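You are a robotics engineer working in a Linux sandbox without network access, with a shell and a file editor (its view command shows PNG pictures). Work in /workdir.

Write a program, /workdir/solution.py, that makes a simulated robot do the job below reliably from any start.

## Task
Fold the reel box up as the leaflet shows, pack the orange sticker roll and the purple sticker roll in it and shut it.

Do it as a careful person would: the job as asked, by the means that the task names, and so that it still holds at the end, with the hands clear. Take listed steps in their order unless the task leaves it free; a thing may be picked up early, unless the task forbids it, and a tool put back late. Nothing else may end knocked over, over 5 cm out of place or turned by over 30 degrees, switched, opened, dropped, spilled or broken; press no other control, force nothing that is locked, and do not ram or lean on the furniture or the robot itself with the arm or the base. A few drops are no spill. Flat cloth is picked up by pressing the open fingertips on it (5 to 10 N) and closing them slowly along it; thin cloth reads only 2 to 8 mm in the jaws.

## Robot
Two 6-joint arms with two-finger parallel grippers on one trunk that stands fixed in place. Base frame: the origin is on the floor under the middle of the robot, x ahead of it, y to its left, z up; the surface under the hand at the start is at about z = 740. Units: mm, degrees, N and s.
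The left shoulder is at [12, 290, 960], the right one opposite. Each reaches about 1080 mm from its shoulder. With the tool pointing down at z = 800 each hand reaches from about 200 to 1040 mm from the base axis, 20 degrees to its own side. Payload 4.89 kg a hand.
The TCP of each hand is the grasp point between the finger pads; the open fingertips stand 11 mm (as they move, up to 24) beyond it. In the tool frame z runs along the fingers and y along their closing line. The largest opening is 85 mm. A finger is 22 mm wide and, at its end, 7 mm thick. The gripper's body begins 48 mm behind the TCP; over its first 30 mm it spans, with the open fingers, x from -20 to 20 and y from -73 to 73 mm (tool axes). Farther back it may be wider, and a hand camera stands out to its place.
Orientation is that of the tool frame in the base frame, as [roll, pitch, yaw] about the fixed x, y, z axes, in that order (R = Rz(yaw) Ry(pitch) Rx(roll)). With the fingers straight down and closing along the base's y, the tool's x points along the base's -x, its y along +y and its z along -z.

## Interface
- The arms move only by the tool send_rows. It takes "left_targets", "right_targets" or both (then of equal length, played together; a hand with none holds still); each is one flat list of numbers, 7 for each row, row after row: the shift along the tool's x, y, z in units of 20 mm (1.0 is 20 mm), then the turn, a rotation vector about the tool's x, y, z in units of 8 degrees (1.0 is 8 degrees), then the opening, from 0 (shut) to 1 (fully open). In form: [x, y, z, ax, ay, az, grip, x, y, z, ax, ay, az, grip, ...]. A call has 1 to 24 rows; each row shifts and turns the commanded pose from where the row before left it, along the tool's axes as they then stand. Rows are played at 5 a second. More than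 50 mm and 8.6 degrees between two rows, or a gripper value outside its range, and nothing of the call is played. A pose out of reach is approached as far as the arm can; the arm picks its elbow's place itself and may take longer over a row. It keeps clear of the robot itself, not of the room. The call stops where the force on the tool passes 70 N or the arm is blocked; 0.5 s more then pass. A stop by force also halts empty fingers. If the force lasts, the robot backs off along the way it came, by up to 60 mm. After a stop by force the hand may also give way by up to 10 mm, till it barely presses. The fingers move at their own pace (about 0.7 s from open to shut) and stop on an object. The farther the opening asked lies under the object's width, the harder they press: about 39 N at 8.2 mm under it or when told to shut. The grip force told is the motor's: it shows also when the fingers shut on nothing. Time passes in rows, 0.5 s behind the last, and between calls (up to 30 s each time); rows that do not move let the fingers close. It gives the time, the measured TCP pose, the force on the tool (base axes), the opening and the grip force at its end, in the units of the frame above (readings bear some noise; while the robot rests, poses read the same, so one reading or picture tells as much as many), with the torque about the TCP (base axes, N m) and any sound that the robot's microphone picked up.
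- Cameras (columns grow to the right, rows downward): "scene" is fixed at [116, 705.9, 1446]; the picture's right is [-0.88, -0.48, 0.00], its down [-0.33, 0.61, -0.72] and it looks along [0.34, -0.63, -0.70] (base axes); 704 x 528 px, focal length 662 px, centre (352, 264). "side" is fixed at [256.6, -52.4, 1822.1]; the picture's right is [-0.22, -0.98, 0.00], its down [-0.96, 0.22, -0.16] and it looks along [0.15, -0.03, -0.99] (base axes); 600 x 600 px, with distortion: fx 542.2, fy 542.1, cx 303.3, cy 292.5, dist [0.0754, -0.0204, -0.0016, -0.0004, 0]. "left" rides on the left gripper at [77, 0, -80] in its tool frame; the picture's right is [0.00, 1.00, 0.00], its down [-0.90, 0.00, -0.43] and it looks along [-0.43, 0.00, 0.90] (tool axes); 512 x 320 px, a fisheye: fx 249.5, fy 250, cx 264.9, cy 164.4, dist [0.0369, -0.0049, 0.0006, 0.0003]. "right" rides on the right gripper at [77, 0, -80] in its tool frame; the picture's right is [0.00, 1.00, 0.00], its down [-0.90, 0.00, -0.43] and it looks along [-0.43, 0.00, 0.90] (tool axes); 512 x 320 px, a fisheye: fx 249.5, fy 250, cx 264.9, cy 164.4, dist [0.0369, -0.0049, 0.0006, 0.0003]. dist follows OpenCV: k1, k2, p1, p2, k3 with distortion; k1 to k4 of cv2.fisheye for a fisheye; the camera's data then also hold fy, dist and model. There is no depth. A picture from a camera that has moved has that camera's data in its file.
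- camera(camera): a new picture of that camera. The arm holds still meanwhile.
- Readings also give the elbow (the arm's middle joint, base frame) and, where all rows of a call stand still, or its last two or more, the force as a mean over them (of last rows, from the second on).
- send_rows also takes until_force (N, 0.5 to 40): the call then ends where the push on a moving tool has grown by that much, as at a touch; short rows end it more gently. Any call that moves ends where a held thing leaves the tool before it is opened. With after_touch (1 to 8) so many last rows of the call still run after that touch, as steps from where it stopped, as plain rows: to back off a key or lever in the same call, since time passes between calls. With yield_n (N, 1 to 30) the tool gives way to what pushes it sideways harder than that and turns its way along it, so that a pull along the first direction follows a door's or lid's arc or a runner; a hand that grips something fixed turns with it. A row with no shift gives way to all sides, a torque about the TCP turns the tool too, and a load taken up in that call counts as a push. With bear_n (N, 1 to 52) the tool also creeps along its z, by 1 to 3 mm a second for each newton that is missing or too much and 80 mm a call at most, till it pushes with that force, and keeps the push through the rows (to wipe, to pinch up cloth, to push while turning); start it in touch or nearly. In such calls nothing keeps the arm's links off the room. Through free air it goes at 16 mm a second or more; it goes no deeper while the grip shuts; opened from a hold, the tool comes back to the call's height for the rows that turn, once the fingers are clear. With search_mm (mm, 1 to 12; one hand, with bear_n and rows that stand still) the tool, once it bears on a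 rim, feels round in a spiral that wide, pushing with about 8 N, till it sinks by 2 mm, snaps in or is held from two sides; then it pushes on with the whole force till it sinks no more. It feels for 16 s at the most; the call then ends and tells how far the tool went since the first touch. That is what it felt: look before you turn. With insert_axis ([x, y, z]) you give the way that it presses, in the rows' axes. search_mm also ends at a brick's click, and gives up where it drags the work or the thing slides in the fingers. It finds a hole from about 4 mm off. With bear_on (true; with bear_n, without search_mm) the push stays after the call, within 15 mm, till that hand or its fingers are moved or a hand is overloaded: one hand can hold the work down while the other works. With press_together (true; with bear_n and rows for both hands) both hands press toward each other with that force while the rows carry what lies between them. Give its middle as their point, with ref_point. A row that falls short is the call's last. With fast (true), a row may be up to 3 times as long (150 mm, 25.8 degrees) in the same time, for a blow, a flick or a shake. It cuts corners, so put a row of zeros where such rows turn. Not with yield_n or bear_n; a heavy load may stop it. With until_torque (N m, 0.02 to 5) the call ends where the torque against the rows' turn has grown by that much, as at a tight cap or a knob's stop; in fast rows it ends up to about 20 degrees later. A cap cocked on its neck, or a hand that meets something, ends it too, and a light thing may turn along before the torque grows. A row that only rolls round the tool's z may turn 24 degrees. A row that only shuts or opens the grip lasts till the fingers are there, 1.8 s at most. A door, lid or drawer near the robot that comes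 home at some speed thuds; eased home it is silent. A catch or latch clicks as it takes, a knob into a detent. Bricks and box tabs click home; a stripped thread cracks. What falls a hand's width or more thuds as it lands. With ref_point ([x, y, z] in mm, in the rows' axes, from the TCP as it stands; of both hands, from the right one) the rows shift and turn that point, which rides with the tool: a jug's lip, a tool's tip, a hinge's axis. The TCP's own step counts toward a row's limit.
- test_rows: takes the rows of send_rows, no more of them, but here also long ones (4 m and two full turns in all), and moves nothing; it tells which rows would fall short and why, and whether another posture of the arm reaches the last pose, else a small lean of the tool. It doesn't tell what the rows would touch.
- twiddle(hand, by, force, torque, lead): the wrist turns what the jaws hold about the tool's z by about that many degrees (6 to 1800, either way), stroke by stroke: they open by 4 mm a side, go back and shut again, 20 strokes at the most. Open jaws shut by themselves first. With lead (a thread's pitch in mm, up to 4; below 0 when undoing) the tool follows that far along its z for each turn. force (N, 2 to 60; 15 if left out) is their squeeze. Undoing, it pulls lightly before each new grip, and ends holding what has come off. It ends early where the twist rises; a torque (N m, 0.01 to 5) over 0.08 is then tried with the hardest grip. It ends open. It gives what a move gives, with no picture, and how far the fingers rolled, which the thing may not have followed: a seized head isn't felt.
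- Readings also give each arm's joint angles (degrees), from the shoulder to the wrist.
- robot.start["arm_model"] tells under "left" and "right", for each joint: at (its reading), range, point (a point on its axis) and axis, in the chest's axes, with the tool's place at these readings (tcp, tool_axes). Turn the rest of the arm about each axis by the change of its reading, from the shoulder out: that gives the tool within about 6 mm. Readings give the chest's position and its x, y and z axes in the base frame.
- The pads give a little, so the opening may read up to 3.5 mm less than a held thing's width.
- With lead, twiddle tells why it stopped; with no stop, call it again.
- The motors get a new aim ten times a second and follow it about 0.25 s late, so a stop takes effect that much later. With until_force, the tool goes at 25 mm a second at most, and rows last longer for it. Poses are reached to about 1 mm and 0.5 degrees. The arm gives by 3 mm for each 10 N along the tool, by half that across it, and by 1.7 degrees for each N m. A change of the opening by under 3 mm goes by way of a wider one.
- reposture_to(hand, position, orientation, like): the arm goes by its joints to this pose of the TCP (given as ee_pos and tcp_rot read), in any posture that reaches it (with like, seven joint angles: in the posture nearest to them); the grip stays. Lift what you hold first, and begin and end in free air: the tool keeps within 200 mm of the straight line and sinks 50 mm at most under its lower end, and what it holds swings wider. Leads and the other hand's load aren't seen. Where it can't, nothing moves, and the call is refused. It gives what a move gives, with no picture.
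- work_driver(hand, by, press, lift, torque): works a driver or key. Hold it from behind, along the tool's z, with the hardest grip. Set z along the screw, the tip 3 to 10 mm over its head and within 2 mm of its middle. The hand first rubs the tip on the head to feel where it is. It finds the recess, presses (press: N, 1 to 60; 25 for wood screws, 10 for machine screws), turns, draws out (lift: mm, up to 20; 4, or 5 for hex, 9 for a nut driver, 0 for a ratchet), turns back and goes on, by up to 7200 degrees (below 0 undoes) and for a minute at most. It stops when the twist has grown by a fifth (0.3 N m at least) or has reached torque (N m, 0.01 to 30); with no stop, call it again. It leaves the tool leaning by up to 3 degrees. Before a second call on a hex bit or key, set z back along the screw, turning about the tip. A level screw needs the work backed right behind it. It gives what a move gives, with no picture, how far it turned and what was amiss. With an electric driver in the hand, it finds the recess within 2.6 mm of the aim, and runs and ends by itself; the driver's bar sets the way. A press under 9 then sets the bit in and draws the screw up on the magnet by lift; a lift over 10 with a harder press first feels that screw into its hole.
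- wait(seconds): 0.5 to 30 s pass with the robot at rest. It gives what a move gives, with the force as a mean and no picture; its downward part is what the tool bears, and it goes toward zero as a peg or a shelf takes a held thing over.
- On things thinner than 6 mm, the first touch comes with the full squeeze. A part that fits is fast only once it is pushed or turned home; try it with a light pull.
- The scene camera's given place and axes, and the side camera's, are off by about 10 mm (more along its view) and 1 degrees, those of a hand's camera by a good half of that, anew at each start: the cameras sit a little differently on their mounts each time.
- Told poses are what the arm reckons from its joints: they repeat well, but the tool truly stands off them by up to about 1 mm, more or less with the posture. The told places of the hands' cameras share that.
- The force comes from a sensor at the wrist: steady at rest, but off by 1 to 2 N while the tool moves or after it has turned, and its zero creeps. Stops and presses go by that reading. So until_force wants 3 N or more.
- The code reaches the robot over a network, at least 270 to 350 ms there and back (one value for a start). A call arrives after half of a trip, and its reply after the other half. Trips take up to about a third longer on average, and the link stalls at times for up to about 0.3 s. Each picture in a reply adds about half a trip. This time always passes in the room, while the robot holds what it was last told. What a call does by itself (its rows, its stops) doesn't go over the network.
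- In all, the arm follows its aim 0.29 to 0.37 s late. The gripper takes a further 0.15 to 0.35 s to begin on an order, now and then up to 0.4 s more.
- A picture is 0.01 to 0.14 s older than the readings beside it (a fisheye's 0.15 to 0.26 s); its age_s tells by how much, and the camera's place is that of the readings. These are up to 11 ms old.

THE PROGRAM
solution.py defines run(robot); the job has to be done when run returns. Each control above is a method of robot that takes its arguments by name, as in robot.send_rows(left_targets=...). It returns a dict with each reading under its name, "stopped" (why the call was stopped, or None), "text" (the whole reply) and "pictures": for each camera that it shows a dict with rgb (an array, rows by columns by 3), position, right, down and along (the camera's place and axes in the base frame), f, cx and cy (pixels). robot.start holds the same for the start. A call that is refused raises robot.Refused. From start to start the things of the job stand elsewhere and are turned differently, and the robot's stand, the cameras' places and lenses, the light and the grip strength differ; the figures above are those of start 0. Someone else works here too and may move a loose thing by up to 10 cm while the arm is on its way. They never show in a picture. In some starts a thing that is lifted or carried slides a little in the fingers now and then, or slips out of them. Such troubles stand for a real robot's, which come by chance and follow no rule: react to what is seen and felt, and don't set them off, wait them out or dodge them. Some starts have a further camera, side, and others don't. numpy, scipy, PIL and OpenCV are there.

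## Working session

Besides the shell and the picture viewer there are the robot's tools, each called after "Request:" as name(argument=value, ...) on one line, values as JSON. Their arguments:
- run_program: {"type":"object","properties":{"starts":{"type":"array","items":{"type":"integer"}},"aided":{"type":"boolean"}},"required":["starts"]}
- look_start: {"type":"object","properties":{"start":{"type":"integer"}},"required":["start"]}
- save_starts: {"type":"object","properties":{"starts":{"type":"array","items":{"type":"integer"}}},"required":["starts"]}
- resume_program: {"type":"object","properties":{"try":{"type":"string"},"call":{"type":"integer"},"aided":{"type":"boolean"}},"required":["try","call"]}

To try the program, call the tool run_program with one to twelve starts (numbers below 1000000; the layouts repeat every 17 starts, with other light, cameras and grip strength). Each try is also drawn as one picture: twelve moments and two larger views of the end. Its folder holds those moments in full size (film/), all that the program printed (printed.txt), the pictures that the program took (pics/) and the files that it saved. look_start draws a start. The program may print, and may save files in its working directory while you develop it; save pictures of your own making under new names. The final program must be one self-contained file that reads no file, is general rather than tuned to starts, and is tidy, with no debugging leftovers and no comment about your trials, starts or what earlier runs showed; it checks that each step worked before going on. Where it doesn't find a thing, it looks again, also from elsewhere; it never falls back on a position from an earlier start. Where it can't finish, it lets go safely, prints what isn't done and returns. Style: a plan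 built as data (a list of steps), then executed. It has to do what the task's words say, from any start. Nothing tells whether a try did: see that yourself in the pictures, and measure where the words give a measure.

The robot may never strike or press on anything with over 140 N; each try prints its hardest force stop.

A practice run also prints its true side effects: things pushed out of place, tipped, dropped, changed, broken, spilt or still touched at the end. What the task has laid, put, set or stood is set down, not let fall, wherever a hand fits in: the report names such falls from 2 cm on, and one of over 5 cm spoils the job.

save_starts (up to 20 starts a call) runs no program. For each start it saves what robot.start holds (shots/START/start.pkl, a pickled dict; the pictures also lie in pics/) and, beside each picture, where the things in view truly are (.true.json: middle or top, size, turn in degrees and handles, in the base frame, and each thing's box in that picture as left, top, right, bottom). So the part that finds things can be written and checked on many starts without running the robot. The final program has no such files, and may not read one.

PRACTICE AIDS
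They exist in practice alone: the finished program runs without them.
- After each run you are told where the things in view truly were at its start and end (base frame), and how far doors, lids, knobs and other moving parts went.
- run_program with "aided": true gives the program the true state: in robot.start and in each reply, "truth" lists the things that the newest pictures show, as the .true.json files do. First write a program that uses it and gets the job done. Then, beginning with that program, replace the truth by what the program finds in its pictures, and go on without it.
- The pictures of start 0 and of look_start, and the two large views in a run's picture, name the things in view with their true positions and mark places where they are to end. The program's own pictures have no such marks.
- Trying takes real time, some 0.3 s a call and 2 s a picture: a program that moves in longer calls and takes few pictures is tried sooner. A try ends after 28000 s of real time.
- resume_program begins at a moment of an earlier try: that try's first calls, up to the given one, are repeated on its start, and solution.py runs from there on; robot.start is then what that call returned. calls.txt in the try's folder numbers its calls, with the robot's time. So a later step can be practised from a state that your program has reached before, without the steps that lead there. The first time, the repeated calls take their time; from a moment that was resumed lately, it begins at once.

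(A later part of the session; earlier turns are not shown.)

```bash
cd /workdir && cat src/a_core.py src/b_box.py
```

```text
"""Fold the reel box from its flat blank, pack two sticker rolls in it and shut it.

Lengths are in mm, angles in degrees, forces in N.  The box frame has its origin on
the table under the middle of the base panel: x points to the side away from the
robot, y toward the lid and z up.  The lid hand is the one on the lid's side, the
front hand the other.
"""
import re
from collections import Counter, namedtuple
from contextlib import suppress

import cv2
import numpy as np
from scipy.optimize import least_squares
from scipy.spatial.transform import Rotation

TABLE = 740.0
HANDS = ("left", "right")
SHOULDER = {"left": np.array([60.0, 420.0]), "right": np.array([60.0, -420.0])}
SHOULDER_Z, UPPER_ARM, FOREARM, NEAREST = 960.0, 425.0, 392.0, 275.0
WRIST, WRIST_ASIDE, WRIST_AHEAD = 266.0, 134.0, 100.0
DOWN, TO_ROBOT, TO_LID, TO_FRONT = (0, 0, -1), (-1, 0, 0), (0, 1, 0), (0, -1, 0)
FULL = 85.0
ROW_UNITS = np.array([20, 20, 20, 8, 8, 8])
Pose = namedtuple("Pose", "place axes opening")


class Trouble(Exception):
    """A step has not gone as planned."""


def cs(angle):
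    return np.cos(np.radians(angle)), np.sin(np.radians(angle))


def unit(vector):
    return vector / np.linalg.norm(vector, axis=-1, keepdims=True)


def turn(axis, angle):
    return Rotation.from_rotvec(unit(axis) * np.radians(angle)).as_matrix()


def tip_reach(opening):
    """How far the fingertips stand beyond the TCP at this opening."""
    return np.sqrt(57.5 ** 2 - (opening / 2 - 5.7) ** 2) - 33


def tool_pose(tip, along=DOWN, camera_side=TO_ROBOT, opening=0.0):
    """The pose that puts the middle between the fingertips at tip (base frame)."""
    z = unit(along)
    x = unit(camera_side - z * np.dot(camera_side, z))
    return Pose(np.asarray(tip, float) - z * tip_reach(opening),
                np.column_stack([x, np.cross(z, x), z]), opening)


def tip_of(pose):
    return pose.place + pose.axes[:, 2] * tip_reach(pose.opening)


def change(start, end):
    """The shift and the turn from one pose to another, in the axes of the first."""
    return np.concatenate([(end.place - start.place) @ start.axes,
                           Rotation.from_matrix(start.axes.T @ end.axes).as_rotvec(degrees=True)])


def between(start, end, share):
    spin = Rotation.from_rotvec(share * change(start, end)[3:], degrees=True).as_matrix()
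    return Pose(start.place + share * (end.place - start.place), start.axes @ spin, end.opening)


def arm_joints(hand, tips, along):
    """The shoulder, the wrist's bend, its middle and the elbow's axis, for a tool along that way at tips."""
    side, wrist = 1 if hand == "left" else -1, tips - WRIST * np.asarray(along)
    x, y = (wrist[..., :2] - SHOULDER[hand]).T
    heading = np.arctan2(y, x) + side * np.arcsin(WRIST_ASIDE / np.maximum(np.hypot(x, y), WRIST_ASIDE))
    across = np.stack([-np.sin(heading), np.cos(heading), 0 * heading], axis=-1)
    shoulder = (*SHOULDER[hand], SHOULDER_Z) - side * WRIST_ASIDE * across
    return shoulder, wrist - WRIST_AHEAD * unit(np.cross(along, across)), wrist, across


def reach_margin(hand, tips, along):
    """How far inside the arm's reach these fingertip places lie, for a tool along that way."""
    shoulder, bend, wrist, _ = arm_joints(hand, tips, along)
    return np.min([np.linalg.norm(wrist[..., :2] - SHOULDER[hand], axis=-1) - NEAREST, wrist[..., 0] - 200,
                   UPPER_ARM + FOREARM - np.linalg.norm(bend - shoulder, axis=-1)], axis=0)


def arm_line(hand, tips, along, camera_side):
    """Points along an arm for each of many tool poses: two on the hand, then the wrist, three on the upper arm."""
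    shoulder, bend, wrist, across = arm_joints(hand, tips, along)
    outward = across if hand == "left" else -across
    length = np.linalg.norm(bend - shoulder, axis=1, keepdims=True)
    cos = np.minimum((UPPER_ARM ** 2 - FOREARM ** 2 + length ** 2) / (2 * length * UPPER_ARM), 1)
    to_elbow = unit(bend - shoulder) * cos + np.cross(unit(bend - shoulder), across) * np.sqrt(1 - cos ** 2)
    forearm = bend + WRIST_ASIDE * outward
    return np.array([tips - 104 * along, tips - 104 * along + 60 * camera_side, wrist + 60 * along,
                     *np.linspace(wrist, bend, 3), *np.linspace(bend, forearm, 3)[1:],
                     forearm - 70 * np.cross(across, (0, 0, 1)),
                     *(shoulder - 16 * outward + reach * to_elbow for reach in (0, 100, 200))])


def arm_gap(one, other):
    """How much room two such arms leave between them; the hands themselves may come close."""
    radii = np.repeat([55, 61, 85], [2, 7, 3])
    needed = np.add.outer(radii, radii)
    needed[:2, :-3] = needed[:-3, :2] = 0
    return np.min(np.linalg.norm(one[:, None] - other, axis=-1) - needed[..., None], axis=(0, 1))


def within_reach(hand, tip):
    """The place nearest to tip, at its height, that the hand reaches with ease."""
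    out = tip[:2] - SHOULDER[hand]
    farthest = np.sqrt((UPPER_ARM + FOREARM - 20) ** 2 - (tip[2] + WRIST - SHOULDER_Z) ** 2) + WRIST_AHEAD
    x, y = SHOULDER[hand] + unit(out) * np.clip(np.linalg.norm(out), NEAREST + 25, farthest)
    return np.array([max(x, 260), y, tip[2]])


# ------------------------------------------------------------------------- arms

class Arms:
    """Plays absolute poses as the robot's relative rows and keeps its readings."""

    def __init__(self, robot):
        self.robot = robot
        self.reading = robot.start
        self.clicked = False
        self.aim = {hand: self.measured(hand, min(self.width(hand), FULL)) for hand in HANDS}

    def measured(self, hand, opening):
        axes = Rotation.from_euler("xyz", self.reading[hand + "_tcp_rot"], degrees=True)
        return Pose(np.array(self.reading[hand + "_ee_pos"], float), axes.as_matrix(), opening)

    def width(self, hand):
        return self.reading[hand + "_grip_width"]

    def holds(self, hand):
        return self.width(hand) > 1.5 and self.reading[hand + "_grasp_force"] > 5

    def force(self, hand):
        return np.array(self.reading[hand + "_force"], float)

    def tip(self, hand):
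        return tip_of(self.measured(hand, self.width(hand)))

    def adopt(self, hand, share=1.0):
        """Count further rows from where the hand is measured to be, wholly or in part."""
        self.aim[hand] = between(self.aim[hand], self.measured(hand, self.aim[hand].opening), share)

    def shifted(self, hand, shift=(0, 0, 0), opening=None):
        aim = self.aim[hand]
        return Pose(aim.place + shift, aim.axes, aim.opening if opening is None else opening)

    def take(self, reading):
        self.reading = reading
        self.clicked |= "click" in reading["text"]

    def wait(self, seconds):
        self.take(self.robot.wait(seconds=seconds))

    def picture(self, camera):
        return self.robot.camera(camera=camera)["pictures"][camera]

    def stations(self, paths, step, swing):
        """The hands' poses, row by row, on their way through the paths in time with each other."""
        stations, last = [], self.aim
        for i in range(max(map(len, paths.values()))):
            goal = {hand: path[min(i, len(path) - 1)] for hand, path in paths.items()}
            sizes = [np.linalg.norm(np.reshape(change(last[hand], goal[hand]), (2, 3)), axis=1) / (step, swing)
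                     for hand in paths]
            count = max(int(np.ceil(np.max(sizes) - 1e-6)), 1)
            stations += [{hand: between(last[hand], goal[hand], k / count) for hand in paths}
                         for k in range(1, count + 1)]
            last = goal
        return stations

    def move(self, paths, step=40, swing=8, **options):
        """Play the paths; tell whether a touch that was asked for has ended them."""
        stations = self.stations(paths, step, swing)
        while stations:
            batch, targets = stations[:24], {}
            for hand in paths:
                poses = [self.aim[hand]] + [station[hand] for station in batch]
                targets[hand + "_targets"] = [
                    float(value) for start, end in zip(poses, poses[1:])
                    for value in (*change(start, end) / ROW_UNITS, end.opening / FULL)]
            self.take(self.robot.send_rows(**targets, **options))
            why = self.reading["stopped"]
            if not why:
                self.aim.update(batch[-1])
                stations = stations[24:]
                if "leant on" in self.reading["text"]:
                    raise Trouble("an arm touches something")
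                continue
            row = re.search(r"row (\d+)", why)
            done = min(int(row[1]), len(batch)) - 1 if row else 0
            reached = {**self.aim, **batch[done]}
            self.aim = {hand: self.measured(hand, reached[hand].opening) for hand in HANDS}
            if "left the tool" in why and any(hand + " hand" in why and reached[hand].opening for hand in paths):
                stations = self.stations({hand: [station[hand] for station in stations[done:]] for hand in paths},
                                         step, swing)
            elif "as was asked" in why:
                return True
            else:
                raise Trouble(why)
        return False

    def travel(self, paths):
        """Move through free air and come to rest; tell whether the hands have arrived."""
        for _ in range(3):
            self.move(paths)
            self.wait(0.5)
            astray = {hand: path[-1:] for hand, path in paths.items() if self.astray(hand)}
            for hand in paths:
                self.adopt(hand, 1.0 if hand in astray else 0.5)
            if not astray:
                return True
            paths = astray
        return False

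    def release(self, hand, opening, distance):
        """Open the fingers, then draw them back along their own length."""
        self.move({hand: [self.shifted(hand, opening=opening)] * 5})
        self.move({hand: [self.shifted(hand, -distance * self.aim[hand].axes[:, 2])]})

    def astray(self, hand):
        miss = change(self.aim[hand], self.measured(hand, 0))
        return np.linalg.norm(miss[:3]) > 3 or np.linalg.norm(miss[3:]) > 1.7


# -------------------------------------------------------------------------- box

Panel = namedtuple("Panel", "parent crease out outline")
HALF_CARD = 1.5
SIDE_X, EAR_Y, WING_X = 74.1, 75.7, 69.5
FRONT_Y, BACK_Y, LID_Y, FLAP_Y = -79.2, 79.0, 127.0, 275.0
WALL, LID, WING, FLAP = 48.0, FLAP_Y - LID_Y, 39.9, 39.7
WALL_TOP_Y = -75.7


def blank_panels():
    """The flat blank: each panel's parent, a point of its crease, its way out and its outline."""
    def whole(*half):
        return [*half, *((-x, y) for x, y in reversed(half))]

    panels = {
        "base": Panel(None, (0, 0), (0, 1), whole((SIDE_X, FRONT_Y), (SIDE_X, BACK_Y))),
        "front wall": Panel("base", (0, FRONT_Y), (0, -1), whole((74, FRONT_Y), (74, -127.2))),
        "wall top": Panel("front wall", (0, -127.2), (0, -1), whole((71, -127.2), (71, -134.1))),
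        "inner wall": Panel("wall top", (0, -134.1), (0, -1), whole(
            (71, -134.1), (68.5, -180), (56, -180), (55, -182.9), (25, -182.9), (24, -180))),
        "back wall": Panel("base", (0, BACK_Y), (0, 1), whole((74, BACK_Y), (74, LID_Y))),
        "lid": Panel("back wall", (0, LID_Y), (0, 1), whole((70.9, LID_Y), (70.9, FLAP_Y))),
        "flap": Panel("lid", (0, FLAP_Y), (0, 1), whole((65, FLAP_Y), (53, FLAP_Y + FLAP))),
    }
    halves = {
        "side": ("base", (SIDE_X, 0), (1, 0),
                 [(SIDE_X, -EAR_Y), (122, -EAR_Y), (122, EAR_Y), (SIDE_X, EAR_Y)]),
        "front ear": ("{} side", (98, -EAR_Y), (0, -1),
                      [(75.7, -EAR_Y), (120.1, -EAR_Y), (120.1, -118), (109.2, -135.7), (75.7, -135.7)]),
        "back ear": ("{} side", (98, EAR_Y), (0, 1),
                     [(75.7, EAR_Y), (120.1, EAR_Y), (120.1, 113), (109.2, 130.9), (75.7, 130.9)]),
        "wing": ("lid", (WING_X, 210), (1, 0),
                 [(WING_X, 132), (92, 144.5), (109.4, 177), (109.4, 253.5), (WING_X, 268)]),
    }
    for side, sign in (("far", 1), ("near", -1)):
        for name, (parent, *points, outline) in halves.items():
            crease, out, *outline = [(sign * x, y) for x, y in points + outline]
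            panels[f"{side} {name}"] = Panel(parent.format(side), crease, out, outline)
    return panels


def rim_samples(outline, spacing=6):
    """Points along an outline in the card's middle plane, and the way it runs at each."""
    corners = np.column_stack([outline, np.full(len(outline), HALF_CARD)])
    points, ways = [], []
    for start, end in zip(corners, np.roll(corners, -1, axis=0)):
        count = int(np.ceil(np.linalg.norm(end - start) / spacing))
        points += [start + (end - start) * k / count for k in range(count)]
        ways += [np.zeros(3)] + [unit(end - start)] * (count - 1)
    return np.array(points), np.array(ways)


PANELS = blank_panels()
RIMS = {name: rim_samples(panel.outline) for name, panel in PANELS.items()}
RIM_ENDS = np.cumsum([len(points) for points, _ in RIMS.values()])[:-1]


class Box:
    """Where the box lies (x, y, yaw) and how far each of its creases is folded."""

    def __init__(self, place, folds=None):
        self.place = np.array(place, float)
        self.folds = {**dict.fromkeys(PANELS, 0.0), **(folds or {})}
        self.mirror = 1 if cs(self.place[2])[0] >= 0 else -1
        self.origin = np.array([*self.place[:2], TABLE])
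        self.axes = turn((0, 0, 1), self.place[2]) * (self.mirror, 1, 1)
        self.hands = dict(zip(("lid", "front"), HANDS[::self.mirror]))

    def at(self, place):
        return Box(place, self.folds)

    def folded(self, folds):
        return Box(self.place, {**self.folds, **folds})

    def point(self, local):
        return self.origin + np.asarray(local, float) @ self.axes.T

    def local(self, point):
        return (point - self.origin) @ self.axes

    def tool(self, tip, along=DOWN, camera_side=TO_ROBOT, opening=0.0):
        return tool_pose(self.point(tip), self.axes @ along, self.axes @ camera_side, opening)

    def rim(self):
        """The edge samples of all panels, their directions and their panels' normals."""
        frames, points, ways, normals = {None: (self.axes, self.origin)}, [], [], []
        for name, panel in PANELS.items():
            axes, origin = frames[panel.parent]
            if self.folds[name]:
                fold = turn((panel.out[1], -panel.out[0], 0), self.folds[name])
                crease = np.array([*panel.crease, HALF_CARD])
                axes, origin = axes @ fold, origin + axes @ (crease - fold @ crease)
            frames[name] = axes, origin
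            points.append(origin + RIMS[name][0] @ axes.T)
            ways.append(RIMS[name][1] @ axes.T)
            normals.append(np.broadcast_to(axes[:, 2], ways[-1].shape))
        return np.vstack(points), np.vstack(ways), np.vstack(normals)
```

```bash
cd /workdir && cat src/c_see.py src/d_room.py
```

```text
# ----------------------------------------------------------------------- seeing

class Camera:
    """What is learnt about a hand's camera: its colour cast and how it sits on its mount."""

    def __init__(self):
        self.table_tint = None
        self.mount = np.zeros(6)


def greenest_tint(tints):
    """The tint round which the greenest pixels cluster."""
    pale = tints.sum(axis=1)
    tint = np.median(tints[pale <= np.percentile(pale, 8)], axis=0)
    for _ in range(3):
        tint = np.median(tints[np.linalg.norm(tints - tint, axis=1) < 0.08], axis=0)
    return tint


class View:
    """A picture of a hand's camera, with its pixels sorted by colour."""

    def __init__(self, picture, camera):
        self.camera, self.picture = camera, picture
        rgb = cv2.GaussianBlur(picture["rgb"].astype(np.float32), (0, 0), 0.8) + 4
        tint = np.log(rgb[..., ::2] / rgb[..., 1:2])
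        lit = rgb.max(axis=2) > 38
        if camera.table_tint is None:
            camera.table_tint = greenest_tint(tint[lit])
        red, blue = np.moveaxis(tint - camera.table_tint, 2, 0)
        red = np.where(rgb[..., 0] > 253, np.maximum(red, 0.6), red)
        self.table = lit & (red < 0.12) & (blue < 0.15) & (red + blue < 0.2)
        self.rolls = {"orange": lit & (red > 0.55) & (blue < -0.36),
                      "purple": lit & (red > 0.35) & (blue > 0.4)}
        self.card = lit & (red > 0.26) & (blue < -0.02) & ~self.rolls["orange"]
        self.evidence = self.card.astype(np.float32) - self.table
        self.warmth = rgb[..., 0] - rgb[..., 1] * np.float32(np.exp(camera.table_tint[0] + 0.19))

    def project(self, points):
        shot, mount = self.picture, self.camera.mount
        axes = np.column_stack([shot["right"], shot["down"], shot["along"]])
        seen = ((points - np.asarray(shot["position"])) @ axes - mount[:3]) \
            @ Rotation.from_rotvec(mount[3:], degrees=True).as_matrix()
        radius = np.hypot(seen[..., 0], seen[..., 1]) + 1e-9
        angle = np.minimum(np.arctan2(radius, seen[..., 2]), 1.6)
        scale = angle * np.polyval([*shot["dist"][::-1], 1], angle ** 2) / radius
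        return seen[..., :2] * scale[..., None] * (shot["f"], shot["fy"]) + (shot["cx"], shot["cy"])

    def silhouette(self, rim_points):
        mask = np.zeros(self.card.shape, np.uint8)
        for outline in np.split(np.int32(self.project(rim_points) * 8), RIM_ENDS):
            cv2.fillPoly(mask, [outline], 1, shift=3)
        return mask

    def edges(self, box, reach):
        """Pair the box's outline against the table with edges seen within reach pixels.

        Gives the samples' indices, the card faces they lie on, the outward directions,
        the pixels seen, and how many samples the picture speaks against.
        """
        points, ways, normals = box.rim()
        mask, centre = self.silhouette(points), self.project(points)
        across = (self.project(points + ways) - centre)[:, ::-1] * (1, -1)
        index = np.tile(np.flatnonzero(np.linalg.norm(across, axis=1) > 0.2), 2)
        out = across[index] / np.linalg.norm(across[index], axis=1)[:, None]
        out[len(index) // 2:] *= -1
        thickness = self.project(points + normals * HALF_CARD)[index] - centre[index]
        face = np.sign(np.sum(thickness * out, axis=1))[:, None]
        start = centre[index] + face * thickness

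        def profile(image, steps):
            return sample(image, start[:, None] + out[:, None] * np.reshape(steps, (1, -1, 1)))

        outline = profile(mask.astype(np.float32), [1.8, 3, 5]).max(axis=1) < 0.3
        index, face, out, start = index[outline], face[outline], out[outline], start[outline]
        steps = np.arange(-reach - 4, reach + 5)
        kind, warmth = profile(self.evidence, steps), profile(self.warmth, steps)
        slope = warmth[:, 2:-4] - warmth[:, 4:-2]
        valid = (kind[:, 1:-7] + kind[:, :-8] > 1) & (kind[:, 7:-1] + kind[:, 8:] < -1)
        best = np.argmax(valid * slope[:, 1:-1] / (1 + (steps[4:-4] / reach) ** 2), axis=1)
        before, peak, after = (slope[np.arange(len(best)), best + k] for k in range(3))
        found = valid[np.arange(len(best)), best] & (2 * peak > before + after)
        offset = best - reach + np.clip(
            (after - before) / np.maximum(4 * peak - 2 * before - 2 * after, 1e-3), -1, 1)
        against = (kind[:, reach] < -0.5) | (kind[:, -reach - 1] > 0.5)
        seen = start + out * offset[:, None]
        return index[found], face[found], out[found], seen[found], int(against.sum())


def sample(image, pixels):
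    if not pixels.size:
        return np.zeros(pixels.shape[:-1])
    return cv2.remap(image, pixels.astype(np.float32), None, cv2.INTER_LINEAR)


def overlap(views, box):
    """Card pixels less table pixels within the box's silhouette."""
    points = box.rim()[0]
    return sum(np.vdot(view.silhouette(points), view.evidence) for view in views)


def climb(score, start, steps, rounds=4):
    """Pattern search for the highest score, with steps that halve."""
    best, top = np.array(start, float), score(start)
    for step in np.outer(0.5 ** np.arange(rounds), steps):
        for _ in range(12):
            tries = best + np.vstack([np.diag(step), -np.diag(step)])
            scores = [score(values) for values in tries]
            if max(scores) <= top:
                break
            best, top = tries[np.argmax(scores)], max(scores)
    return best, top


def fit_edges(views, box, creases=(), cameras=(), reaches=(10, 5, 3), trust=20.0):
    """Fit the box's place, the given creases and the given cameras' mounts to the edges seen.

    Gives the box and the share of its outline that agrees with the pictures.
    """
    prior = np.concatenate([box.place, [box.folds[name] for name in creases],
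                            np.zeros(6 * len(cameras))])
    spread = np.concatenate([[trust, trust, trust / 2], np.full(len(creases), 15),
                             np.tile([5, 5, 5, 0.6, 0.6, 0.6], len(cameras))])
    values = np.concatenate([prior[:3 + len(creases)], *(camera.mount for camera in cameras)])

    def apply(guess):
        for camera, mount in zip(cameras, guess[3 + len(creases):].reshape(-1, 6)):
            camera.mount = mount
        return box.at(guess[:3]).folded(dict(zip(creases, guess[3:])))

    def misses(guess):
        points, _, normals = apply(guess).rim()
        return np.concatenate([
            np.sum((view.project(points[index] + face * normals[index] * HALF_CARD) - seen) * out, axis=1)
            for view, (index, face, out, seen, _) in zip(views, pairs)])

    def cost(guess):
        miss = misses(guess) / (reach / 4)
        return np.concatenate([np.sign(miss) * np.sqrt(np.log1p(miss ** 2)) / 2, (guess - prior) / spread])

    for reach in reaches:
        pairs = [view.edges(apply(values), reach) for view in views]
        values = least_squares(cost, values, x_scale=spread, max_nfev=25).x
    agreeing = np.sum(np.abs(misses(values)) < 1.6)
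    return apply(values), agreeing / (agreeing + sum(pair[-1] for pair in pairs) + 5)


def measure(views, box, creases):
    """Find how far the given creases are folded, starting from what the box expects."""
    box, _ = fit_edges(views, box)
    for name in [*creases, *creases[:-1]]:
        trials = {box.folded({name: box.folds[name] + angle}): abs(angle) for angle in range(-120, 61, 6)}
        box = max(trials, key=lambda trial: overlap(views, trial) - 0.6 * trials[trial]
                  - 300 * max(TABLE - trial.rim()[0][:, 2].min(), 0))
    return fit_edges(views, box, creases, reaches=(7, 4, 3))


# -------------------------------------------------------------------------- room

CELL, CORNER = 3.0, np.array([100.0, -800.0])
GRID = np.stack([*np.meshgrid(np.arange(CORNER[0], 1300, CELL), np.arange(CORNER[1], 1000, CELL),
                              indexing="ij"), np.full((400, 600), TABLE)], axis=-1)
TABLE_THICKNESS, ROLL_RADIUS, ROLL_HEIGHT = 30.0, 27.0, 20.0


def disc(radius):
    return cv2.getStructuringElement(cv2.MORPH_ELLIPSE, (2 * round(radius / CELL) + 1,) * 2)


def on_grid(mask, pixels):
    return np.uint8(sample(mask.astype(np.float32), pixels) > 0.5)


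def blobs(mask):
    """The outer contours of a mask's patches, the largest first."""
    contours, _ = cv2.findContours(mask, cv2.RETR_EXTERNAL, cv2.CHAIN_APPROX_NONE)
    return sorted(contours, key=cv2.contourArea, reverse=True)


def middle(contour):
    moments = cv2.moments(contour)
    return CORNER + CELL * np.array([moments["m01"], moments["m10"]]) / moments["m00"]


def distance_to(mask):
    return cv2.distanceTransform(np.uint8(mask == 0), cv2.DIST_L2, 5) * CELL


def look_up(field, points):
    cell = np.int32(np.round((points[..., :2] - CORNER) / CELL))
    return field[np.clip(cell[..., 0], 0, field.shape[0] - 1), np.clip(cell[..., 1], 0, field.shape[1] - 1)]


class Room:
    """A map of the table top: how far each place is from its edge and from what stands on it."""

    def __init__(self, views):
        bare, solid, card, rolls = np.zeros((4, *GRID.shape[:2]), np.uint8)
        for view in views:
            pixels = view.project(GRID)
            green = cv2.morphologyEx(on_grid(view.table, pixels), cv2.MORPH_OPEN, disc(6))
            bare |= green
            solid |= green & on_grid(view.table, view.project(GRID - (0, 0, TABLE_THICKNESS)))
            card |= on_grid(view.card, pixels)
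            rolls |= on_grid(view.rolls["orange"] | view.rolls["purple"], pixels)
        patches = [patch for patch in blobs(solid) if cv2.contourArea(patch) * CELL ** 2 > 10000]
        if not patches:
            raise Trouble("the table is not in sight")
        self.top = cv2.fillConvexPoly(np.zeros_like(bare), cv2.convexHull(np.vstack(patches)), 1)
        self.card = cv2.morphologyEx(card & self.top & (1 - bare), cv2.MORPH_OPEN, disc(20))
        self.unknown = self.top & (1 - bare) & (1 - cv2.dilate(rolls, disc(15)))
        self.inside = distance_to(1 - self.top) - distance_to(self.top)
        self.clear = None

    def mark_obstacles(self, box):
        """Whatever hides the table, apart from the box and the rolls, is an obstacle."""
        covered = np.zeros_like(self.top)
        for outline in np.split((box.rim()[0][:, 1::-1] - CORNER[::-1]) / CELL, RIM_ENDS):
            cv2.fillPoly(covered, [np.int32(outline)], 1)
        hidden = self.unknown & (1 - cv2.dilate(covered, disc(9)))
        self.clear = distance_to(cv2.morphologyEx(hidden, cv2.MORPH_OPEN, disc(15)))


def find_roll(views, colour, room):
    """The middle of the roll of that colour, from the view that shows it best, or None."""
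    found = []
    for view in views:
        mask = on_grid(view.rolls[colour], view.project(GRID + (0, 0, 0.85 * ROLL_HEIGHT)))
        for blob in blobs(cv2.morphologyEx(mask, cv2.MORPH_CLOSE, disc(6)))[:6]:
            hull = cv2.convexHull(blob)
            size = np.sqrt(cv2.contourArea(hull) / np.pi) * CELL
            roundness = size / (cv2.minEnclosingCircle(hull)[1] * CELL)
            if 0.75 < size / ROLL_RADIUS < 1.4 and roundness > 0.7 and look_up(room.inside, middle(hull)) > 0:
                found.append((roundness, middle(hull)))
    return max(found, key=lambda entry: entry[0])[1] if found else None


def find_box(views, box, room, turned=180):
    """The place at which the box, folded as it is and turned by that much at most, best covers the card."""
    patches = blobs(room.card)
    if not patches:
        raise Trouble("no card is in sight")
    centre = box.at((0, 0, 0)).rim()[0].mean(axis=0)

    def placed(values):
        return box.at((*(values[:2] - (turn((0, 0, 1), values[2]) @ centre)[:2]), values[2]))

    def score(values):
        return overlap(views, placed(values))

    starts = sorted(((*middle(patches[0]), box.place[2] + yaw) for yaw in range(-turned, turned, 15)), key=score)[-6:]
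    return placed(max((climb(score, start, (24, 24, 8)) for start in starts), key=lambda found: found[1])[0])
```

```bash
cd /workdir && cat src/e_job.py
```

```text
# --------------------------------------------------------------------------- job

Stance = namedtuple("Stance", "role tip along camera_side opening", defaults=(DOWN, TO_ROBOT, 0.0))
Step = namedtuple("Step", "stage name act details ways folds", defaults=((), (), {}))
SIGN = {"far": 1, "near": -1}
OTHER = {"lid": "front", "front": "lid"}
OWN_SIDE = {"lid": TO_LID, "front": TO_FRONT}
OVERVIEW = {"lid": (0, 200, 280), "front": (0, -100, 280)}
SURVEYS = [[(650, 260, -160), (360, 260, -160)], [(560, 450, 0), (450, 50, -330)]]
SURVEY_HEIGHT, HOVER, DRIFT = 380, 90, 22


def hover_over(height):
    return max(height + 20, HOVER)


def spread_over(places, mirror, local):
    """Where a direction of the box frame points for each of many places of the box."""
    cos, sin = cs(places[:, 2])
    x, y, z = mirror * local[0], local[1], local[2]
    return np.column_stack([cos * x - sin * y, sin * x + cos * y, np.full(len(places), z)])


def points_over(places, mirror, local):
    return spread_over(places, mirror, local) + places * (1, 1, 0) + (0, 0, TABLE)


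class Job:
    """What is known of the table, the box and the rolls, and the moves that all steps share."""

    def __init__(self, robot):
        self.arms = Arms(robot)
        self.cameras = {hand: Camera() for hand in HANDS}
        self.box, self.room = Box((0, 0, 0)), None
        self.rolls, self.packed, self.tried = {}, set(), Counter()

    def views(self, hands=HANDS):
        return [View(self.arms.picture(hand), self.cameras[hand]) for hand in hands]

    def move(self, step=40, swing=8, **paths):
        """Play paths that are given by the hands' roles."""
        self.arms.move({self.box.hands[role]: path for role, path in paths.items()}, step, swing)

    def force(self, role):
        return self.arms.force(self.box.hands[role]) @ self.box.axes

    def rise(self, height, hands=HANDS):
        lifts = {hand: TABLE + height - tip_of(self.arms.aim[hand])[2] for hand in hands}
        paths = {hand: [self.arms.shifted(hand, (0, 0, lift))] for hand, lift in lifts.items() if lift > 5}
        if paths:
            self.arms.move(paths)

    # looking

    def survey(self, rows):
        """Pictures of the whole table from high above."""
        self.rise(SURVEY_HEIGHT - 80)
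        views = []
        for x, *ys in rows:
            self.arms.travel({hand: [tool_pose((x, y, TABLE + SURVEY_HEIGHT), opening=FULL)]
                              for hand, y in zip(HANDS, ys)})
            views += self.views()
        return views

    def overview(self, camera_side=None):
        """Pictures of the box from above its two ends."""
        self.arms.travel({
            hand: [tool_pose(within_reach(hand, self.box.point(OVERVIEW[role])), DOWN,
                             self.box.axes @ OWN_SIDE[role] if camera_side is None else camera_side, FULL)]
            for role, hand in self.box.hands.items()})
        return self.views()

    def note_rolls(self, views):
        """Take down where the rolls in these pictures lie; tell which they are."""
        found = {colour: find_roll(views, colour, self.room) for colour in views[0].rolls}
        found = {colour: spot for colour, spot in found.items() if spot is not None}
        self.rolls.update(found)
        return found

    def look(self, expected=None):
        """Find the box afresh; measure the creases for which a new angle is expected."""
        expected = expected or {}
        for search in (None, None, *SURVEYS):
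            if search:
                views = self.survey(search)
                self.box = find_box(views, self.box, Room(views), 60)
            views = self.overview()
            box, agreement = measure(views, self.box.folded(expected), list(expected))
            if agreement < 0.93 and expected:
                box, agreement = max((box, agreement), measure(views, self.box, list(expected)),
                                     key=lambda fit: fit[1])
            if agreement > 0.75:
                self.box = box
                self.note_rolls(views)
                return
            self.box = self.box.at(climb(lambda place: overlap(views, box.at(place)),
                                         self.box.place, (32, 32, 8), rounds=5)[0])
        raise Trouble("the box does not look as it should")

    def glance(self, role):
        """Make sure from close by that the box still lies where it was seen."""
        views = self.views([self.box.hands[role]])
        box, agreement = fit_edges(views, self.box, trust=5)
        if agreement < 0.6:
            box = box.at(climb(lambda place: overlap(views, box.at(place)), box.place, (24, 24, 6))[0])
        if np.linalg.norm((box.place - self.box.place) * (1, 1, 2)) > 7:
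            raise Trouble("the box has moved")

    # making room

    def roll_gap(self, points):
        gaps = [np.linalg.norm(points[..., :2] - spot, axis=-1) - ROLL_RADIUS
                for colour, spot in self.rolls.items() if colour not in self.packed]
        return np.minimum.reduce([np.full(points.shape[:-1], 999.0), *gaps])

    def placed(self, places, stance):
        """A stance's hand, and its fingertip and directions for each of many places of the box."""
        side, _, along = tool_pose(*stance[1:]).axes.T
        return (self.box.hands[stance.role], points_over(places, self.box.mirror, stance.tip),
                *(spread_over(places, self.box.mirror, way) for way in (along, side)))

    def stance_margin(self, places, stance):
        """How much room and reach a stance has to spare, for each of many places of the box."""
        (hand, tips, along, _), height = self.placed(places, stance), stance.tip[2]
        margins = [reach_margin(hand, tips, along) - 12,
                   reach_margin(hand, tips + (0, 0, hover_over(height) - height), along) - 12,
                   look_up(self.room.clear, tips) - 50]
        if height < 35:
            margins.append(self.roll_gap(tips) - 16)
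        if height < 5:
            margins.append(look_up(self.room.inside, tips))
        return np.minimum.reduce(margins)

    def way_margin(self, places, way):
        """The least margin of a way's stances and of the gap between the two arms."""
        holder = arm_line(*self.placed(places, way[1]))
        gaps = [arm_gap(arm_line(*self.placed(places, stance)), holder) for stance in (way[0], *way[2:])]
        return np.min([self.stance_margin(places, stance) for stance in way] + gaps, axis=0)

    def margin(self, step, places=None):
        places = self.box.place[None] if places is None else places
        return np.maximum.reduce([self.way_margin(places, way) for way in step.ways])

    def leeway(self, step, places):
        """The margin of a step, or that of the box's corners beside obstacles if that is less."""
        points, ways, _ = self.box.rim()
        gaps = [look_up(self.room.clear, points_over(places, self.box.mirror, corner)) - DRIFT
                for corner in self.box.local(points[~ways.any(axis=1)])]
        return np.min([self.margin(step, places), *gaps], axis=0)

    def box_gap(self, places):
        """How far the box keeps from rolls and obstacles over all these places."""
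        rim = self.box.local(self.box.rim()[0])[::3]
        points = np.array([self.box.at(place).point(rim) for place in places])
        return np.minimum(self.roll_gap(points), look_up(self.room.clear, points)).min()

    def handles(self):
        """The stances in which a hand can pinch a side that stands up."""
        return [Stance(role, (sign * (SIDE_X + 30 * cos), 0, 30), (-sign * cos, 0, -sin), OWN_SIDE[role], 26)
                for side, sign in SIGN.items() if self.box.folds[f"{side} side"] > 75
                for cos, sin in [cs(self.box.folds[f"{side} side"])] for role in OTHER]

    def best_move(self, steps, spare):
        """The handle and the place, with a free way to it, at which most steps ahead have room."""
        places = self.box.place + np.mgrid[-240:241:10, -240:241:10, -45:46:5].reshape(3, -1).T
        places = places[(self.box.mirror * cs(places[:, 2])[0] > 0.4) & (look_up(self.room.inside, places) > 90)]
        handles = [handle for handle in self.handles() if self.stance_margin(self.box.place[None], handle) > -8]
        if not handles:
            return None, self.box.place
        grips = np.array([self.stance_margin(places, handle) for handle in handles])
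        margins = np.minimum.accumulate([self.leeway(steps[0], places) - spare]
                                        + [self.margin(step, places) for step in steps[1:] if step.ways])
        effort = np.linalg.norm((places - self.box.place) * (1, 1, 3), axis=1)
        merit = (np.clip(margins + 4, 0, 16).sum(axis=0) + 4 * np.minimum(margins[0], 12) - effort / 30
                 + 20 * np.minimum(grips.max(axis=0), 0))
        least_gap = min(self.box_gap([self.box.place]) - 2, 12)
        for i in np.argsort(-merit)[:4000]:
            if self.box_gap([places[i]]) >= least_gap and \
                    self.box_gap(np.linspace(self.box.place, places[i], 9)) >= least_gap:
                return handles[np.argmax(np.minimum(grips[:, i], 30))], places[i]
        return None, self.box.place

    def make_room(self, steps, spare):
        """Move the box to a better place if the next step has not this much room to spare where it lies."""
        for _ in range(3):
            here = self.leeway(steps[0], self.box.place[None])
            if here >= spare:
                return
            handle, place = self.best_move(steps, spare)
            if handle is None or self.leeway(steps[0], place[None]) < here + 3:
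                return
            self.slide(handle, place)

    def slide(self, handle, place):
        """Pinch a side and draw the box along the table."""
        def poses(places, opening):
            return {handle.role: [self.box.at(spot).tool(*handle[1:4], opening) for spot in places]}

        self.stand_aside(OTHER[handle.role], (self.box.place[1], place[1]))
        self.take_stances([handle])
        self.move(**poses([self.box.place] * 5, 0))
        self.move(12, 3, **poses(np.linspace(self.box.place, place, 5), 0))
        self.box = self.box.at(place)
        self.move(**poses([place] * 5, handle.opening))
        self.rise(HOVER)
        self.look()

    def stand_aside(self, role, busy_ys):
        hand = self.box.hands[role]
        y = max(busy_ys) + 300 if hand == "left" else max(min(busy_ys) - 300, -430)
        self.arms.travel({hand: [tool_pose(within_reach(hand, np.array([480, y, TABLE + 320])), opening=FULL)]})

    # beginning and ending a step

    def take_stances(self, stances):
        """Hover, check on the box, then lower the hands, feeling for anything in their way."""
        def poses(height):
            return {self.box.hands[role]: [self.box.tool((x, y, height(z)), *rest)]
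                    for role, (x, y, z), *rest in stances}

        if not self.arms.travel(poses(hover_over)):
            raise Trouble("a hand cannot reach its place")
        self.glance(stances[0].role)
        if self.arms.move(poses(lambda z: z + 20), until_force=8):
            raise Trouble("something lies under a hand")
        self.arms.move(poses(lambda z: z), step=6)

    def bear_down(self, role, force):
        """Make a hand that presses on the box do so with about this force."""
        hand = self.box.hands[role]
        sunk = self.arms.tip(hand)[2] - tip_of(self.arms.aim[hand])[2]
        lift = np.clip(sunk * (1 - force / max(self.arms.force(hand)[2], 10)), -10, 10)
        self.move(6, **{role: [self.arms.shifted(hand, (0, 0, lift))]})

    def perform(self, steps, spare):
        """Do the first of these steps and check the folds that it is to make."""
        step = steps[0]
        if not step.ways:
            return step.act(self, *step.details)
        self.make_room(steps, spare)
        way = max(step.ways, key=lambda way: min(self.way_margin(self.box.place[None], way)[0], 25)
                  - 10 * self.tried[way])
        self.tried[way] += 1
        self.take_stances(way[:2])
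        step.act(self, way[0], *step.details)
        self.rise(HOVER)
        self.look({name: expected for name, (_, expected, _) in step.folds.items()})
        for name, (least, _, most) in step.folds.items():
            if not least <= self.box.folds[name] <= most:
                raise Trouble(f"the {name} stands at {self.box.folds[name]:.0f} degrees")

    def let_go(self):
        """Set down whatever a hand carries, open the fingers a little and lift the hands clear."""
        arms = self.arms
        for hand in filter(arms.holds, HANDS):
            width, height = arms.width(hand), arms.tip(hand)[2] - TABLE
            with suppress(Trouble):
                if width > ROLL_RADIUS:
                    arms.move({hand: [arms.shifted(hand, (0, 0, -height))]}, step=3, until_force=4)
            with suppress(Trouble):
                arms.release(hand, min(width + 12, FULL), 70)
        for _ in range(3):
            with suppress(Trouble):
                return self.rise(SURVEY_HEIGHT - 120)
```

```bash
cd /workdir && cat src/f_skills.py
```

```text
# ----------------------------------------------------------------------- folding

FINGER, EDGE_PRESS, LEAST_SLOPE = 11.0, 20.0, 42.0


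def find_things(job):
    """Map the table, find the blank and the rolls, and learn how the cameras sit."""
    views = []
    for rows in SURVEYS:
        views += job.survey(rows)
        job.room = Room(views)
        job.box, _ = fit_edges(views, find_box(views, job.box, job.room), reaches=(14, 10))
        if len(job.note_rolls(views)) == 2:
            break
    for azimuth in (110, 180, 250):
        views += job.overview((*cs(azimuth), 0))
    job.box, agreement = fit_edges(views, job.box, (), list(job.cameras.values()), (14, 10, 6, 3, 3))
    if agreement < 0.8:
        raise Trouble("the blank is not clearly seen")
    job.room = Room(views)
    job.room.mark_obstacles(job.box)
    job.note_rolls(views)


def feel_table(job, worker):
    """Lower the fingertip gently till it touches the table; give the height at which it does."""
    def lower(height):
        job.move(**{worker.role: [job.box.tool((*worker.tip[:2], height), *worker[2:])]})

    idle = job.force(worker.role)[2]
    for height in np.arange(1, -5, -1.0):
        lower(height)
        if job.force(worker.role)[2] - idle > 1.8:
            break
    level = job.arms.tip(job.box.hands[worker.role])[2] - TABLE
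    if level > 2.2:
        raise Trouble("the fingertip has landed on the card")
    lower(level + 0.3)
    return level


def lift_edge(job, worker, out, pose, top):
    """Press the fingertip against a flat panel's edge and take the edge up by friction, to the angle top.

    pose gives the tool for an angle of the panel and a depth of the press.  Tells whether
    the edge has stayed on the finger, and how far the press has pushed the box.
    """
    role, idle, press = worker.role, job.force(worker.role), -1.0

    def load():
        return (job.force(role) - idle) @ out

    job.bear_down(OTHER[role], 45)
    while press < 15 and load() < EDGE_PRESS - 3:
        press += min((EDGE_PRESS - load()) / 2.5, 3.5)
        job.move(2, **{role: [pose(0, press)]})
    pushed = (tip_of(pose(0, 0)) - job.arms.tip(job.box.hands[role])) @ job.box.axes @ out
    job.move(**{role: [pose(angle, press) for angle in (*range(6, top + 1, 6), *[top] * 4)]})
    return load() > 2.5, max(pushed, 0)


def fold_side(job, worker, side):
    """Lift a side by its edge, get under it, fold it well past upright and hold it there."""
    role, crease = worker.role, SIDE_X

    def finger(gap, height):
        return job.box.tool((SIGN[side] * (crease + FINGER + gap), 0, height), DOWN, worker.camera_side)

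    def on_edge(angle, press):
        cos, sin = cs(angle)
        return finger((WALL - press) * cos, level + (WALL - 4) * sin)

    def under_edge(angle):
        cos, sin = cs(angle)
        return finger((WALL - 3) * cos + HALF_CARD * sin, max((WALL - 5) * sin - 2, level + 1.5))

    def on_face(angle):
        cos, sin = cs(angle)
        return finger((WALL if angle < 90 else WALL - 6) * cos + HALF_CARD * sin,
                      (WALL - 6) * sin + HALF_CARD * (1 - cos))

    level = feel_table(job, worker)
    for _ in range(3 if job.box.folds[f"{side} side"] < 14 else 0):
        lifted, pushed = lift_edge(job, worker, (SIGN[side], 0, 0), on_edge, 54)
        crease -= 0.8 * pushed
        job.move(**{role: [finger(WALL / 2, WALL + 4), finger(WALL + 8, WALL), finger(WALL + 8, 12)]})
        job.move(3, **{role: [finger(WALL + 5, level + 1.5)]})
        if lifted:
            break
    job.move(**{role: [under_edge(angle) for angle in range(0, 49, 8)]
                + [on_face(angle) for angle in np.linspace(60, 167, 14)]})
    job.arms.wait(10)
    job.move(**{role: [on_face(angle) for angle in np.linspace(140, 50, 6)] + [finger(40, HOVER)]})


def ear_spot(side, end, angle):
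    """Where the fingertip goes to hold an ear at that angle."""
    cos, sin = cs(angle)
    outward = -40 * sin + HALF_CARD * cos + FINGER * np.clip(3 * cos, -1, 1)
    return SIGN[side] * (SIDE_X + 2 + outward), end * (EAR_Y + 40 * cos + HALF_CARD * sin + 12), 25


def fold_ear(job, worker, side, end):
    """Sweep an ear round, well past square, and hold it there."""
    def sweep(*angles):
        return [job.box.tool(ear_spot(side, end, angle)) for angle in np.linspace(*angles)]

    job.move(**{worker.role: sweep(-30, 160, 16)})
    job.arms.wait(3)
    job.move(**{worker.role: sweep(160, 100, 4) + [job.box.tool((*ear_spot(side, end, 100)[:2], HOVER))]})


def square_side(job, worker, side):
    """Push a side upright, which folding its ears has leant outward."""
    def finger(gap):
        return job.box.tool((SIGN[side] * (SIDE_X + HALF_CARD + FINGER + gap), 0, worker.tip[2]))

    job.move(8, **{worker.role: [finger(-2)] * 6 + [finger(15)]})


def at_wall_edge(side, end, angle, press=0.0, level=0.0):
    """A fingertip at a side edge of the front or the back wall, leaning out of the wall's way as that rises."""
    cos, sin = cs(angle)
    return (side * (SIDE_X + FINGER - press), end * (BACK_Y + 41 * cos), level + 41 * sin), (0, end * angle / 300, -1)


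def lift_wall(job, worker, top):
    """Lift the front or the back wall by a side edge, where it cannot buckle, pressing on as the box gives way."""
    side, end = np.sign(worker.tip[:2])

    def on_edge(angle, press):
        return job.box.tool(*at_wall_edge(side, end, angle, press + np.sqrt(angle), level))

    level = feel_table(job, worker)
    lift_edge(job, worker, (side, 0, 0), on_edge, top)
    job.move(10, **{worker.role: [on_edge(top, -40)]})


def raise_front(job, worker):
    """Get the finger under the front strip's end, fold the wall up and the strip in over it."""
    def finger(gap, height):
        return job.box.tool((0, FRONT_Y - FINGER - gap, height), DOWN, TO_FRONT)

    def under_end(angle):
        cos, sin = cs(angle)
        return finger(93 * cos + HALF_CARD * sin, 93 * sin - np.interp(angle, [50, 90], [15, 24]))

    job.move(12, front=[finger(96, worker.tip[2])] + [under_end(angle) for angle in range(20, 101, 10)]
             + [finger(-25, 60), finger(-25, 52)])
    job.arms.wait(5)
    job.move(front=[finger(0, 70), finger(30, 70), finger(70, 70), finger(80, 120)])


def astride(outer_y, inner_z, lean, opening=33):
    """Open fingers astride the front wall, by the outer tip's y and the inner tip's height."""
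    cos, sin = cs(lean)
    return (0, outer_y + opening * cos / 2, inner_z - opening * sin / 2), (0, sin, -cos), TO_ROBOT, opening


def roll_over(job, worker):
    """Turn the inner wall down over the ears, pinch it to the wall and press its tabs home."""
    def poses(*rows):
        return [job.box.tool(*astride(*row)) for row in rows]

    def on_top(height, opening=0):
        return job.box.tool((0, WALL_TOP_Y, height), opening=opening)

    if job.box.folds["inner wall"] < 40:
        job.move(10, front=poses((-170, 68, 20), (-130, 78, 20), (-105, 72, 20), (-90, 62, 20), (-82, 54, 20)))
    else:
        job.move(10, front=poses((-180, 68, 30, 70), (-84, 68, 30, 70), *[(-82, 54, 20)] * 3))
    job.move(4, 4, front=poses((-81, 45, 15), (-81, 38, 8), (-81, 30, 0), (-81, 8, 0)))
    job.move(front=[pose for opening in (26, 20, 14) for pose in poses((-81, 8, 0, opening)) * 4]
             + [on_top(8, 4)] * 5)
    job.move(front=[on_top(8)] * 12)
    job.move(front=[on_top(8, 30)] * 5)
    job.move(20, front=[on_top(70, 30)] + [on_top(70)] * 5 + [on_top(55)])
    job.move(2, front=[on_top(41)])
    job.arms.wait(3)
    if not job.arms.clicked:
        raise Trouble("the tabs have not clicked home")


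def on_lid(tip, along, wall=38, lid=0):
    """A place and a direction in the lid's frame (x, from its hinge outward, off its inner face), in the box's."""
    axes = turn((1, 0, 0), wall + lid)
    return tuple((0, BACK_Y + WALL * cs(wall)[0], HALF_CARD + WALL * cs(wall)[1]) + axes @ tip), tuple(axes @ along)


def at_flap(wall, bend, opening, depth=12, lid=0):
    """Fingers over the flap, bent by that much, their tips at that depth from its crease."""
    cos, sin = cs(bend)
    return *on_lid((0, LID + depth * cos, depth * sin), (0, -cos, -sin), wall, lid), TO_ROBOT, opening


def pinch_flap(job, depth):
    """Slip the lid hand's fingers over the flap from its end and shut them, that far from its crease."""
    wall, lid, flap = (job.box.folds[name] for name in ("back wall", "lid", "flap"))
    bend = max(flap, LEAST_SLOPE - wall - lid) if depth > 0 else 0
    end, _ = on_lid((0, LID + FLAP * cs(flap)[0], FLAP * cs(flap)[1]), DOWN, wall, lid)
    along = np.array(at_flap(wall, bend, 0, depth, lid)[1])
    job.move(lid=[job.box.tool(end - along * gap, along, opening=40) for gap in (40, 10)])
    job.move(8, lid=[job.box.tool(*at_flap(wall, bend, opening, depth, lid)) for opening in [40] + [0] * 7])
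    if job.arms.width(job.box.hands["lid"]) < 1:
        raise Trouble("the fingers have missed the flap")
    return wall + lid * LID / (WALL + LID)


def release_flap(job):
    job.arms.release(job.box.hands["lid"], 40, 85)


def raise_back(job, worker):
    """Pinch the flap and draw the lid up, taut, so that the back wall's crease takes the fold."""
    def poses(walls, depth):
        return [job.box.tool(*at_flap(wall, max(LEAST_SLOPE - wall, 15), 0, depth)) for wall in walls]

    start = pinch_flap(job, 12)
    job.move(15, lid=poses(np.linspace(start + 10, 92, 9), 14))
    job.arms.wait(5)
    job.move(15, lid=poses((80, 70, 60, 50), 12))
    release_flap(job)


def by_wing(side, gap, height, *folds):
    """Shut fingers beside a wing, their inner edge that far out from its crease and that high over the lid."""
    return *on_lid((SIGN[side] * (WING_X + 7 + gap), 78, height), (-0.17 * SIGN[side], 0, -1), *folds), TO_FRONT


def fold_wing(job, worker, side):
    """Hold the lid by its end; sweep a wing round, well past square, and hold it there."""
    def finger(gap, height):
        return job.box.tool(*by_wing(side, gap, height, job.box.folds["back wall"], job.box.folds["lid"]))

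    def on_wing(angle):
        cos, sin = cs(angle)
        gap, height = np.interp(angle, [0, 90], [-5, 0]), np.interp(angle, [0, 60, 100, 150], [-22, -7, -6, -2])
        return finger((WING if angle < 90 else WING - 8) * cos + HALF_CARD * sin + gap,
                      (WING - 8) * sin - HALF_CARD * cos + height)

    pinch_flap(job, -20)
    job.move(front=[finger(WING + 15, -24)])
    job.move(6, front=[on_wing(angle) for angle in np.linspace(0, 168, 22)])
    job.arms.wait(8)
    job.move(front=[on_wing(angle) for angle in np.linspace(140, 50, 6)] + [finger(WING, 90)])
    release_flap(job)


def fold_flap(job, worker):
    """Pinch the flap and turn it about its crease, the lid held taut."""
    def poses(*bends):
        return [job.box.tool(*at_flap(wall, bend, 0, 13)) for bend in np.linspace(*bends)]

    wall = pinch_flap(job, 13)
    job.move(lid=poses(15, 95, 11))
    job.arms.wait(4)
    job.move(lid=poses(85, 55, 4))
    release_flap(job)


def behind_lid(slope, radius=78, lean=38, wall=90, gap=0):
    """Shut fingers on the lid's outer face, the lid at that slope and the back wall at that angle."""
    (cos, sin), (tilt_cos, tilt_sin) = cs(slope), cs(slope + lean)
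    off, up = HALF_CARD + FINGER * abs(tilt_sin) + gap, radius + FINGER * tilt_cos
    tip = (0, BACK_Y + WALL * cs(wall)[0] + up * cos + off * sin,
           HALF_CARD + WALL * cs(wall)[1] + up * sin - off * cos)
    return tip, (0, -cs(lean)[1], -cs(lean)[0]), TO_LID


def over_hinge(slope, gap=0, tilt=9, opening=FULL):
    """Open fingers, one on the lid at that slope and one that far behind the back wall.

    With another tilt or opening the finger on the lid stays where it is.
    """
    (cos, sin), (lean_cos, lean_sin) = cs(slope), cs(180 - slope + tilt)
    radius = (FULL * cs(189 - slope)[0] + HALF_CARD * (sin - 1) - gap) / -cos
    tip = (0, BACK_Y + radius * cos + HALF_CARD * sin + opening / 2 * lean_cos,
           WALL + HALF_CARD * (1 - cos) + radius * sin - opening / 2 * lean_sin)
    return tip, (0, -lean_sin, -lean_cos), TO_ROBOT, opening


def push_lid_over(job):
    """Push the lid over from behind; then spread the fingers, so that one of them backs the box."""
    def poses(stance, *rows):
        return [job.box.tool(*stance(*row)) for row in rows]

    wall = min(job.box.folds["back wall"], 45)
    slope = min(wall + job.box.folds["lid"], 50)
    job.move(lid=poses(behind_lid, (slope, 140, 45, wall, 35), (slope, 80, 45, wall, 15)))
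    job.move(10, 5, lid=poses(behind_lid, (55, 80, 45, 50), (75, 80, 40, 68), (100, 76, 38, 88),
                              (115, 70), (130, 66), (142, 66)))
    job.move(lid=poses(over_hinge, (142, 5, 0, 0), *((142, 5, -6, opening) for opening in range(0, 86, 5))))
    job.move(5, 3, lid=poses(over_hinge, (142, 5), (146, 3)))


def shut(job, worker):
    """Push the lid over, bend the flap in, guide it behind the front wall and press the lid down."""
    def press(*slopes):
        return [job.box.tool(*over_hinge(slope)) for slope in slopes]

    def guide(y, z):
        return job.box.tool((0, y, z), (0, cs(15)[1], -cs(15)[0]), TO_FRONT)

    def on_flap(slope, angle, depth, gap=0):
        (cos, sin), (flap_cos, flap_sin), off = cs(slope), cs(slope + angle), HALF_CARD + gap
        return guide(BACK_Y + LID * cos + depth * flap_cos + off * flap_sin - FINGER * cs(15)[0],
                     WALL + HALF_CARD + LID * sin + depth * flap_sin - off * flap_cos - FINGER * cs(15)[1])

    push_lid_over(job)
    job.move(front=[guide(WALL_TOP_Y, 58), guide(-130, 60), guide(-130, 130)])
    job.move(4, lid=press(152), front=[on_flap(152, 35, 32, 15)])
    job.move(6, front=[on_flap(152, angle, depth) for angle, depth in ((65, 32), (75, 31), (90, 29), (108, 27))])
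    job.move(4, front=[on_flap(slope, 108, 26) for slope in (157, 162, 166)] + [guide(y, 56) for y in (-76, -78, -80)],
             lid=press(157, 162, 166, 169, 172, 174))
    job.move(10, front=[guide(-90, 60), guide(-130, 90)])
    job.move(2, lid=press(178, 181.3))
    job.arms.wait(2)
    job.move(lid=[job.box.tool(*over_hinge(170, 15))])
```

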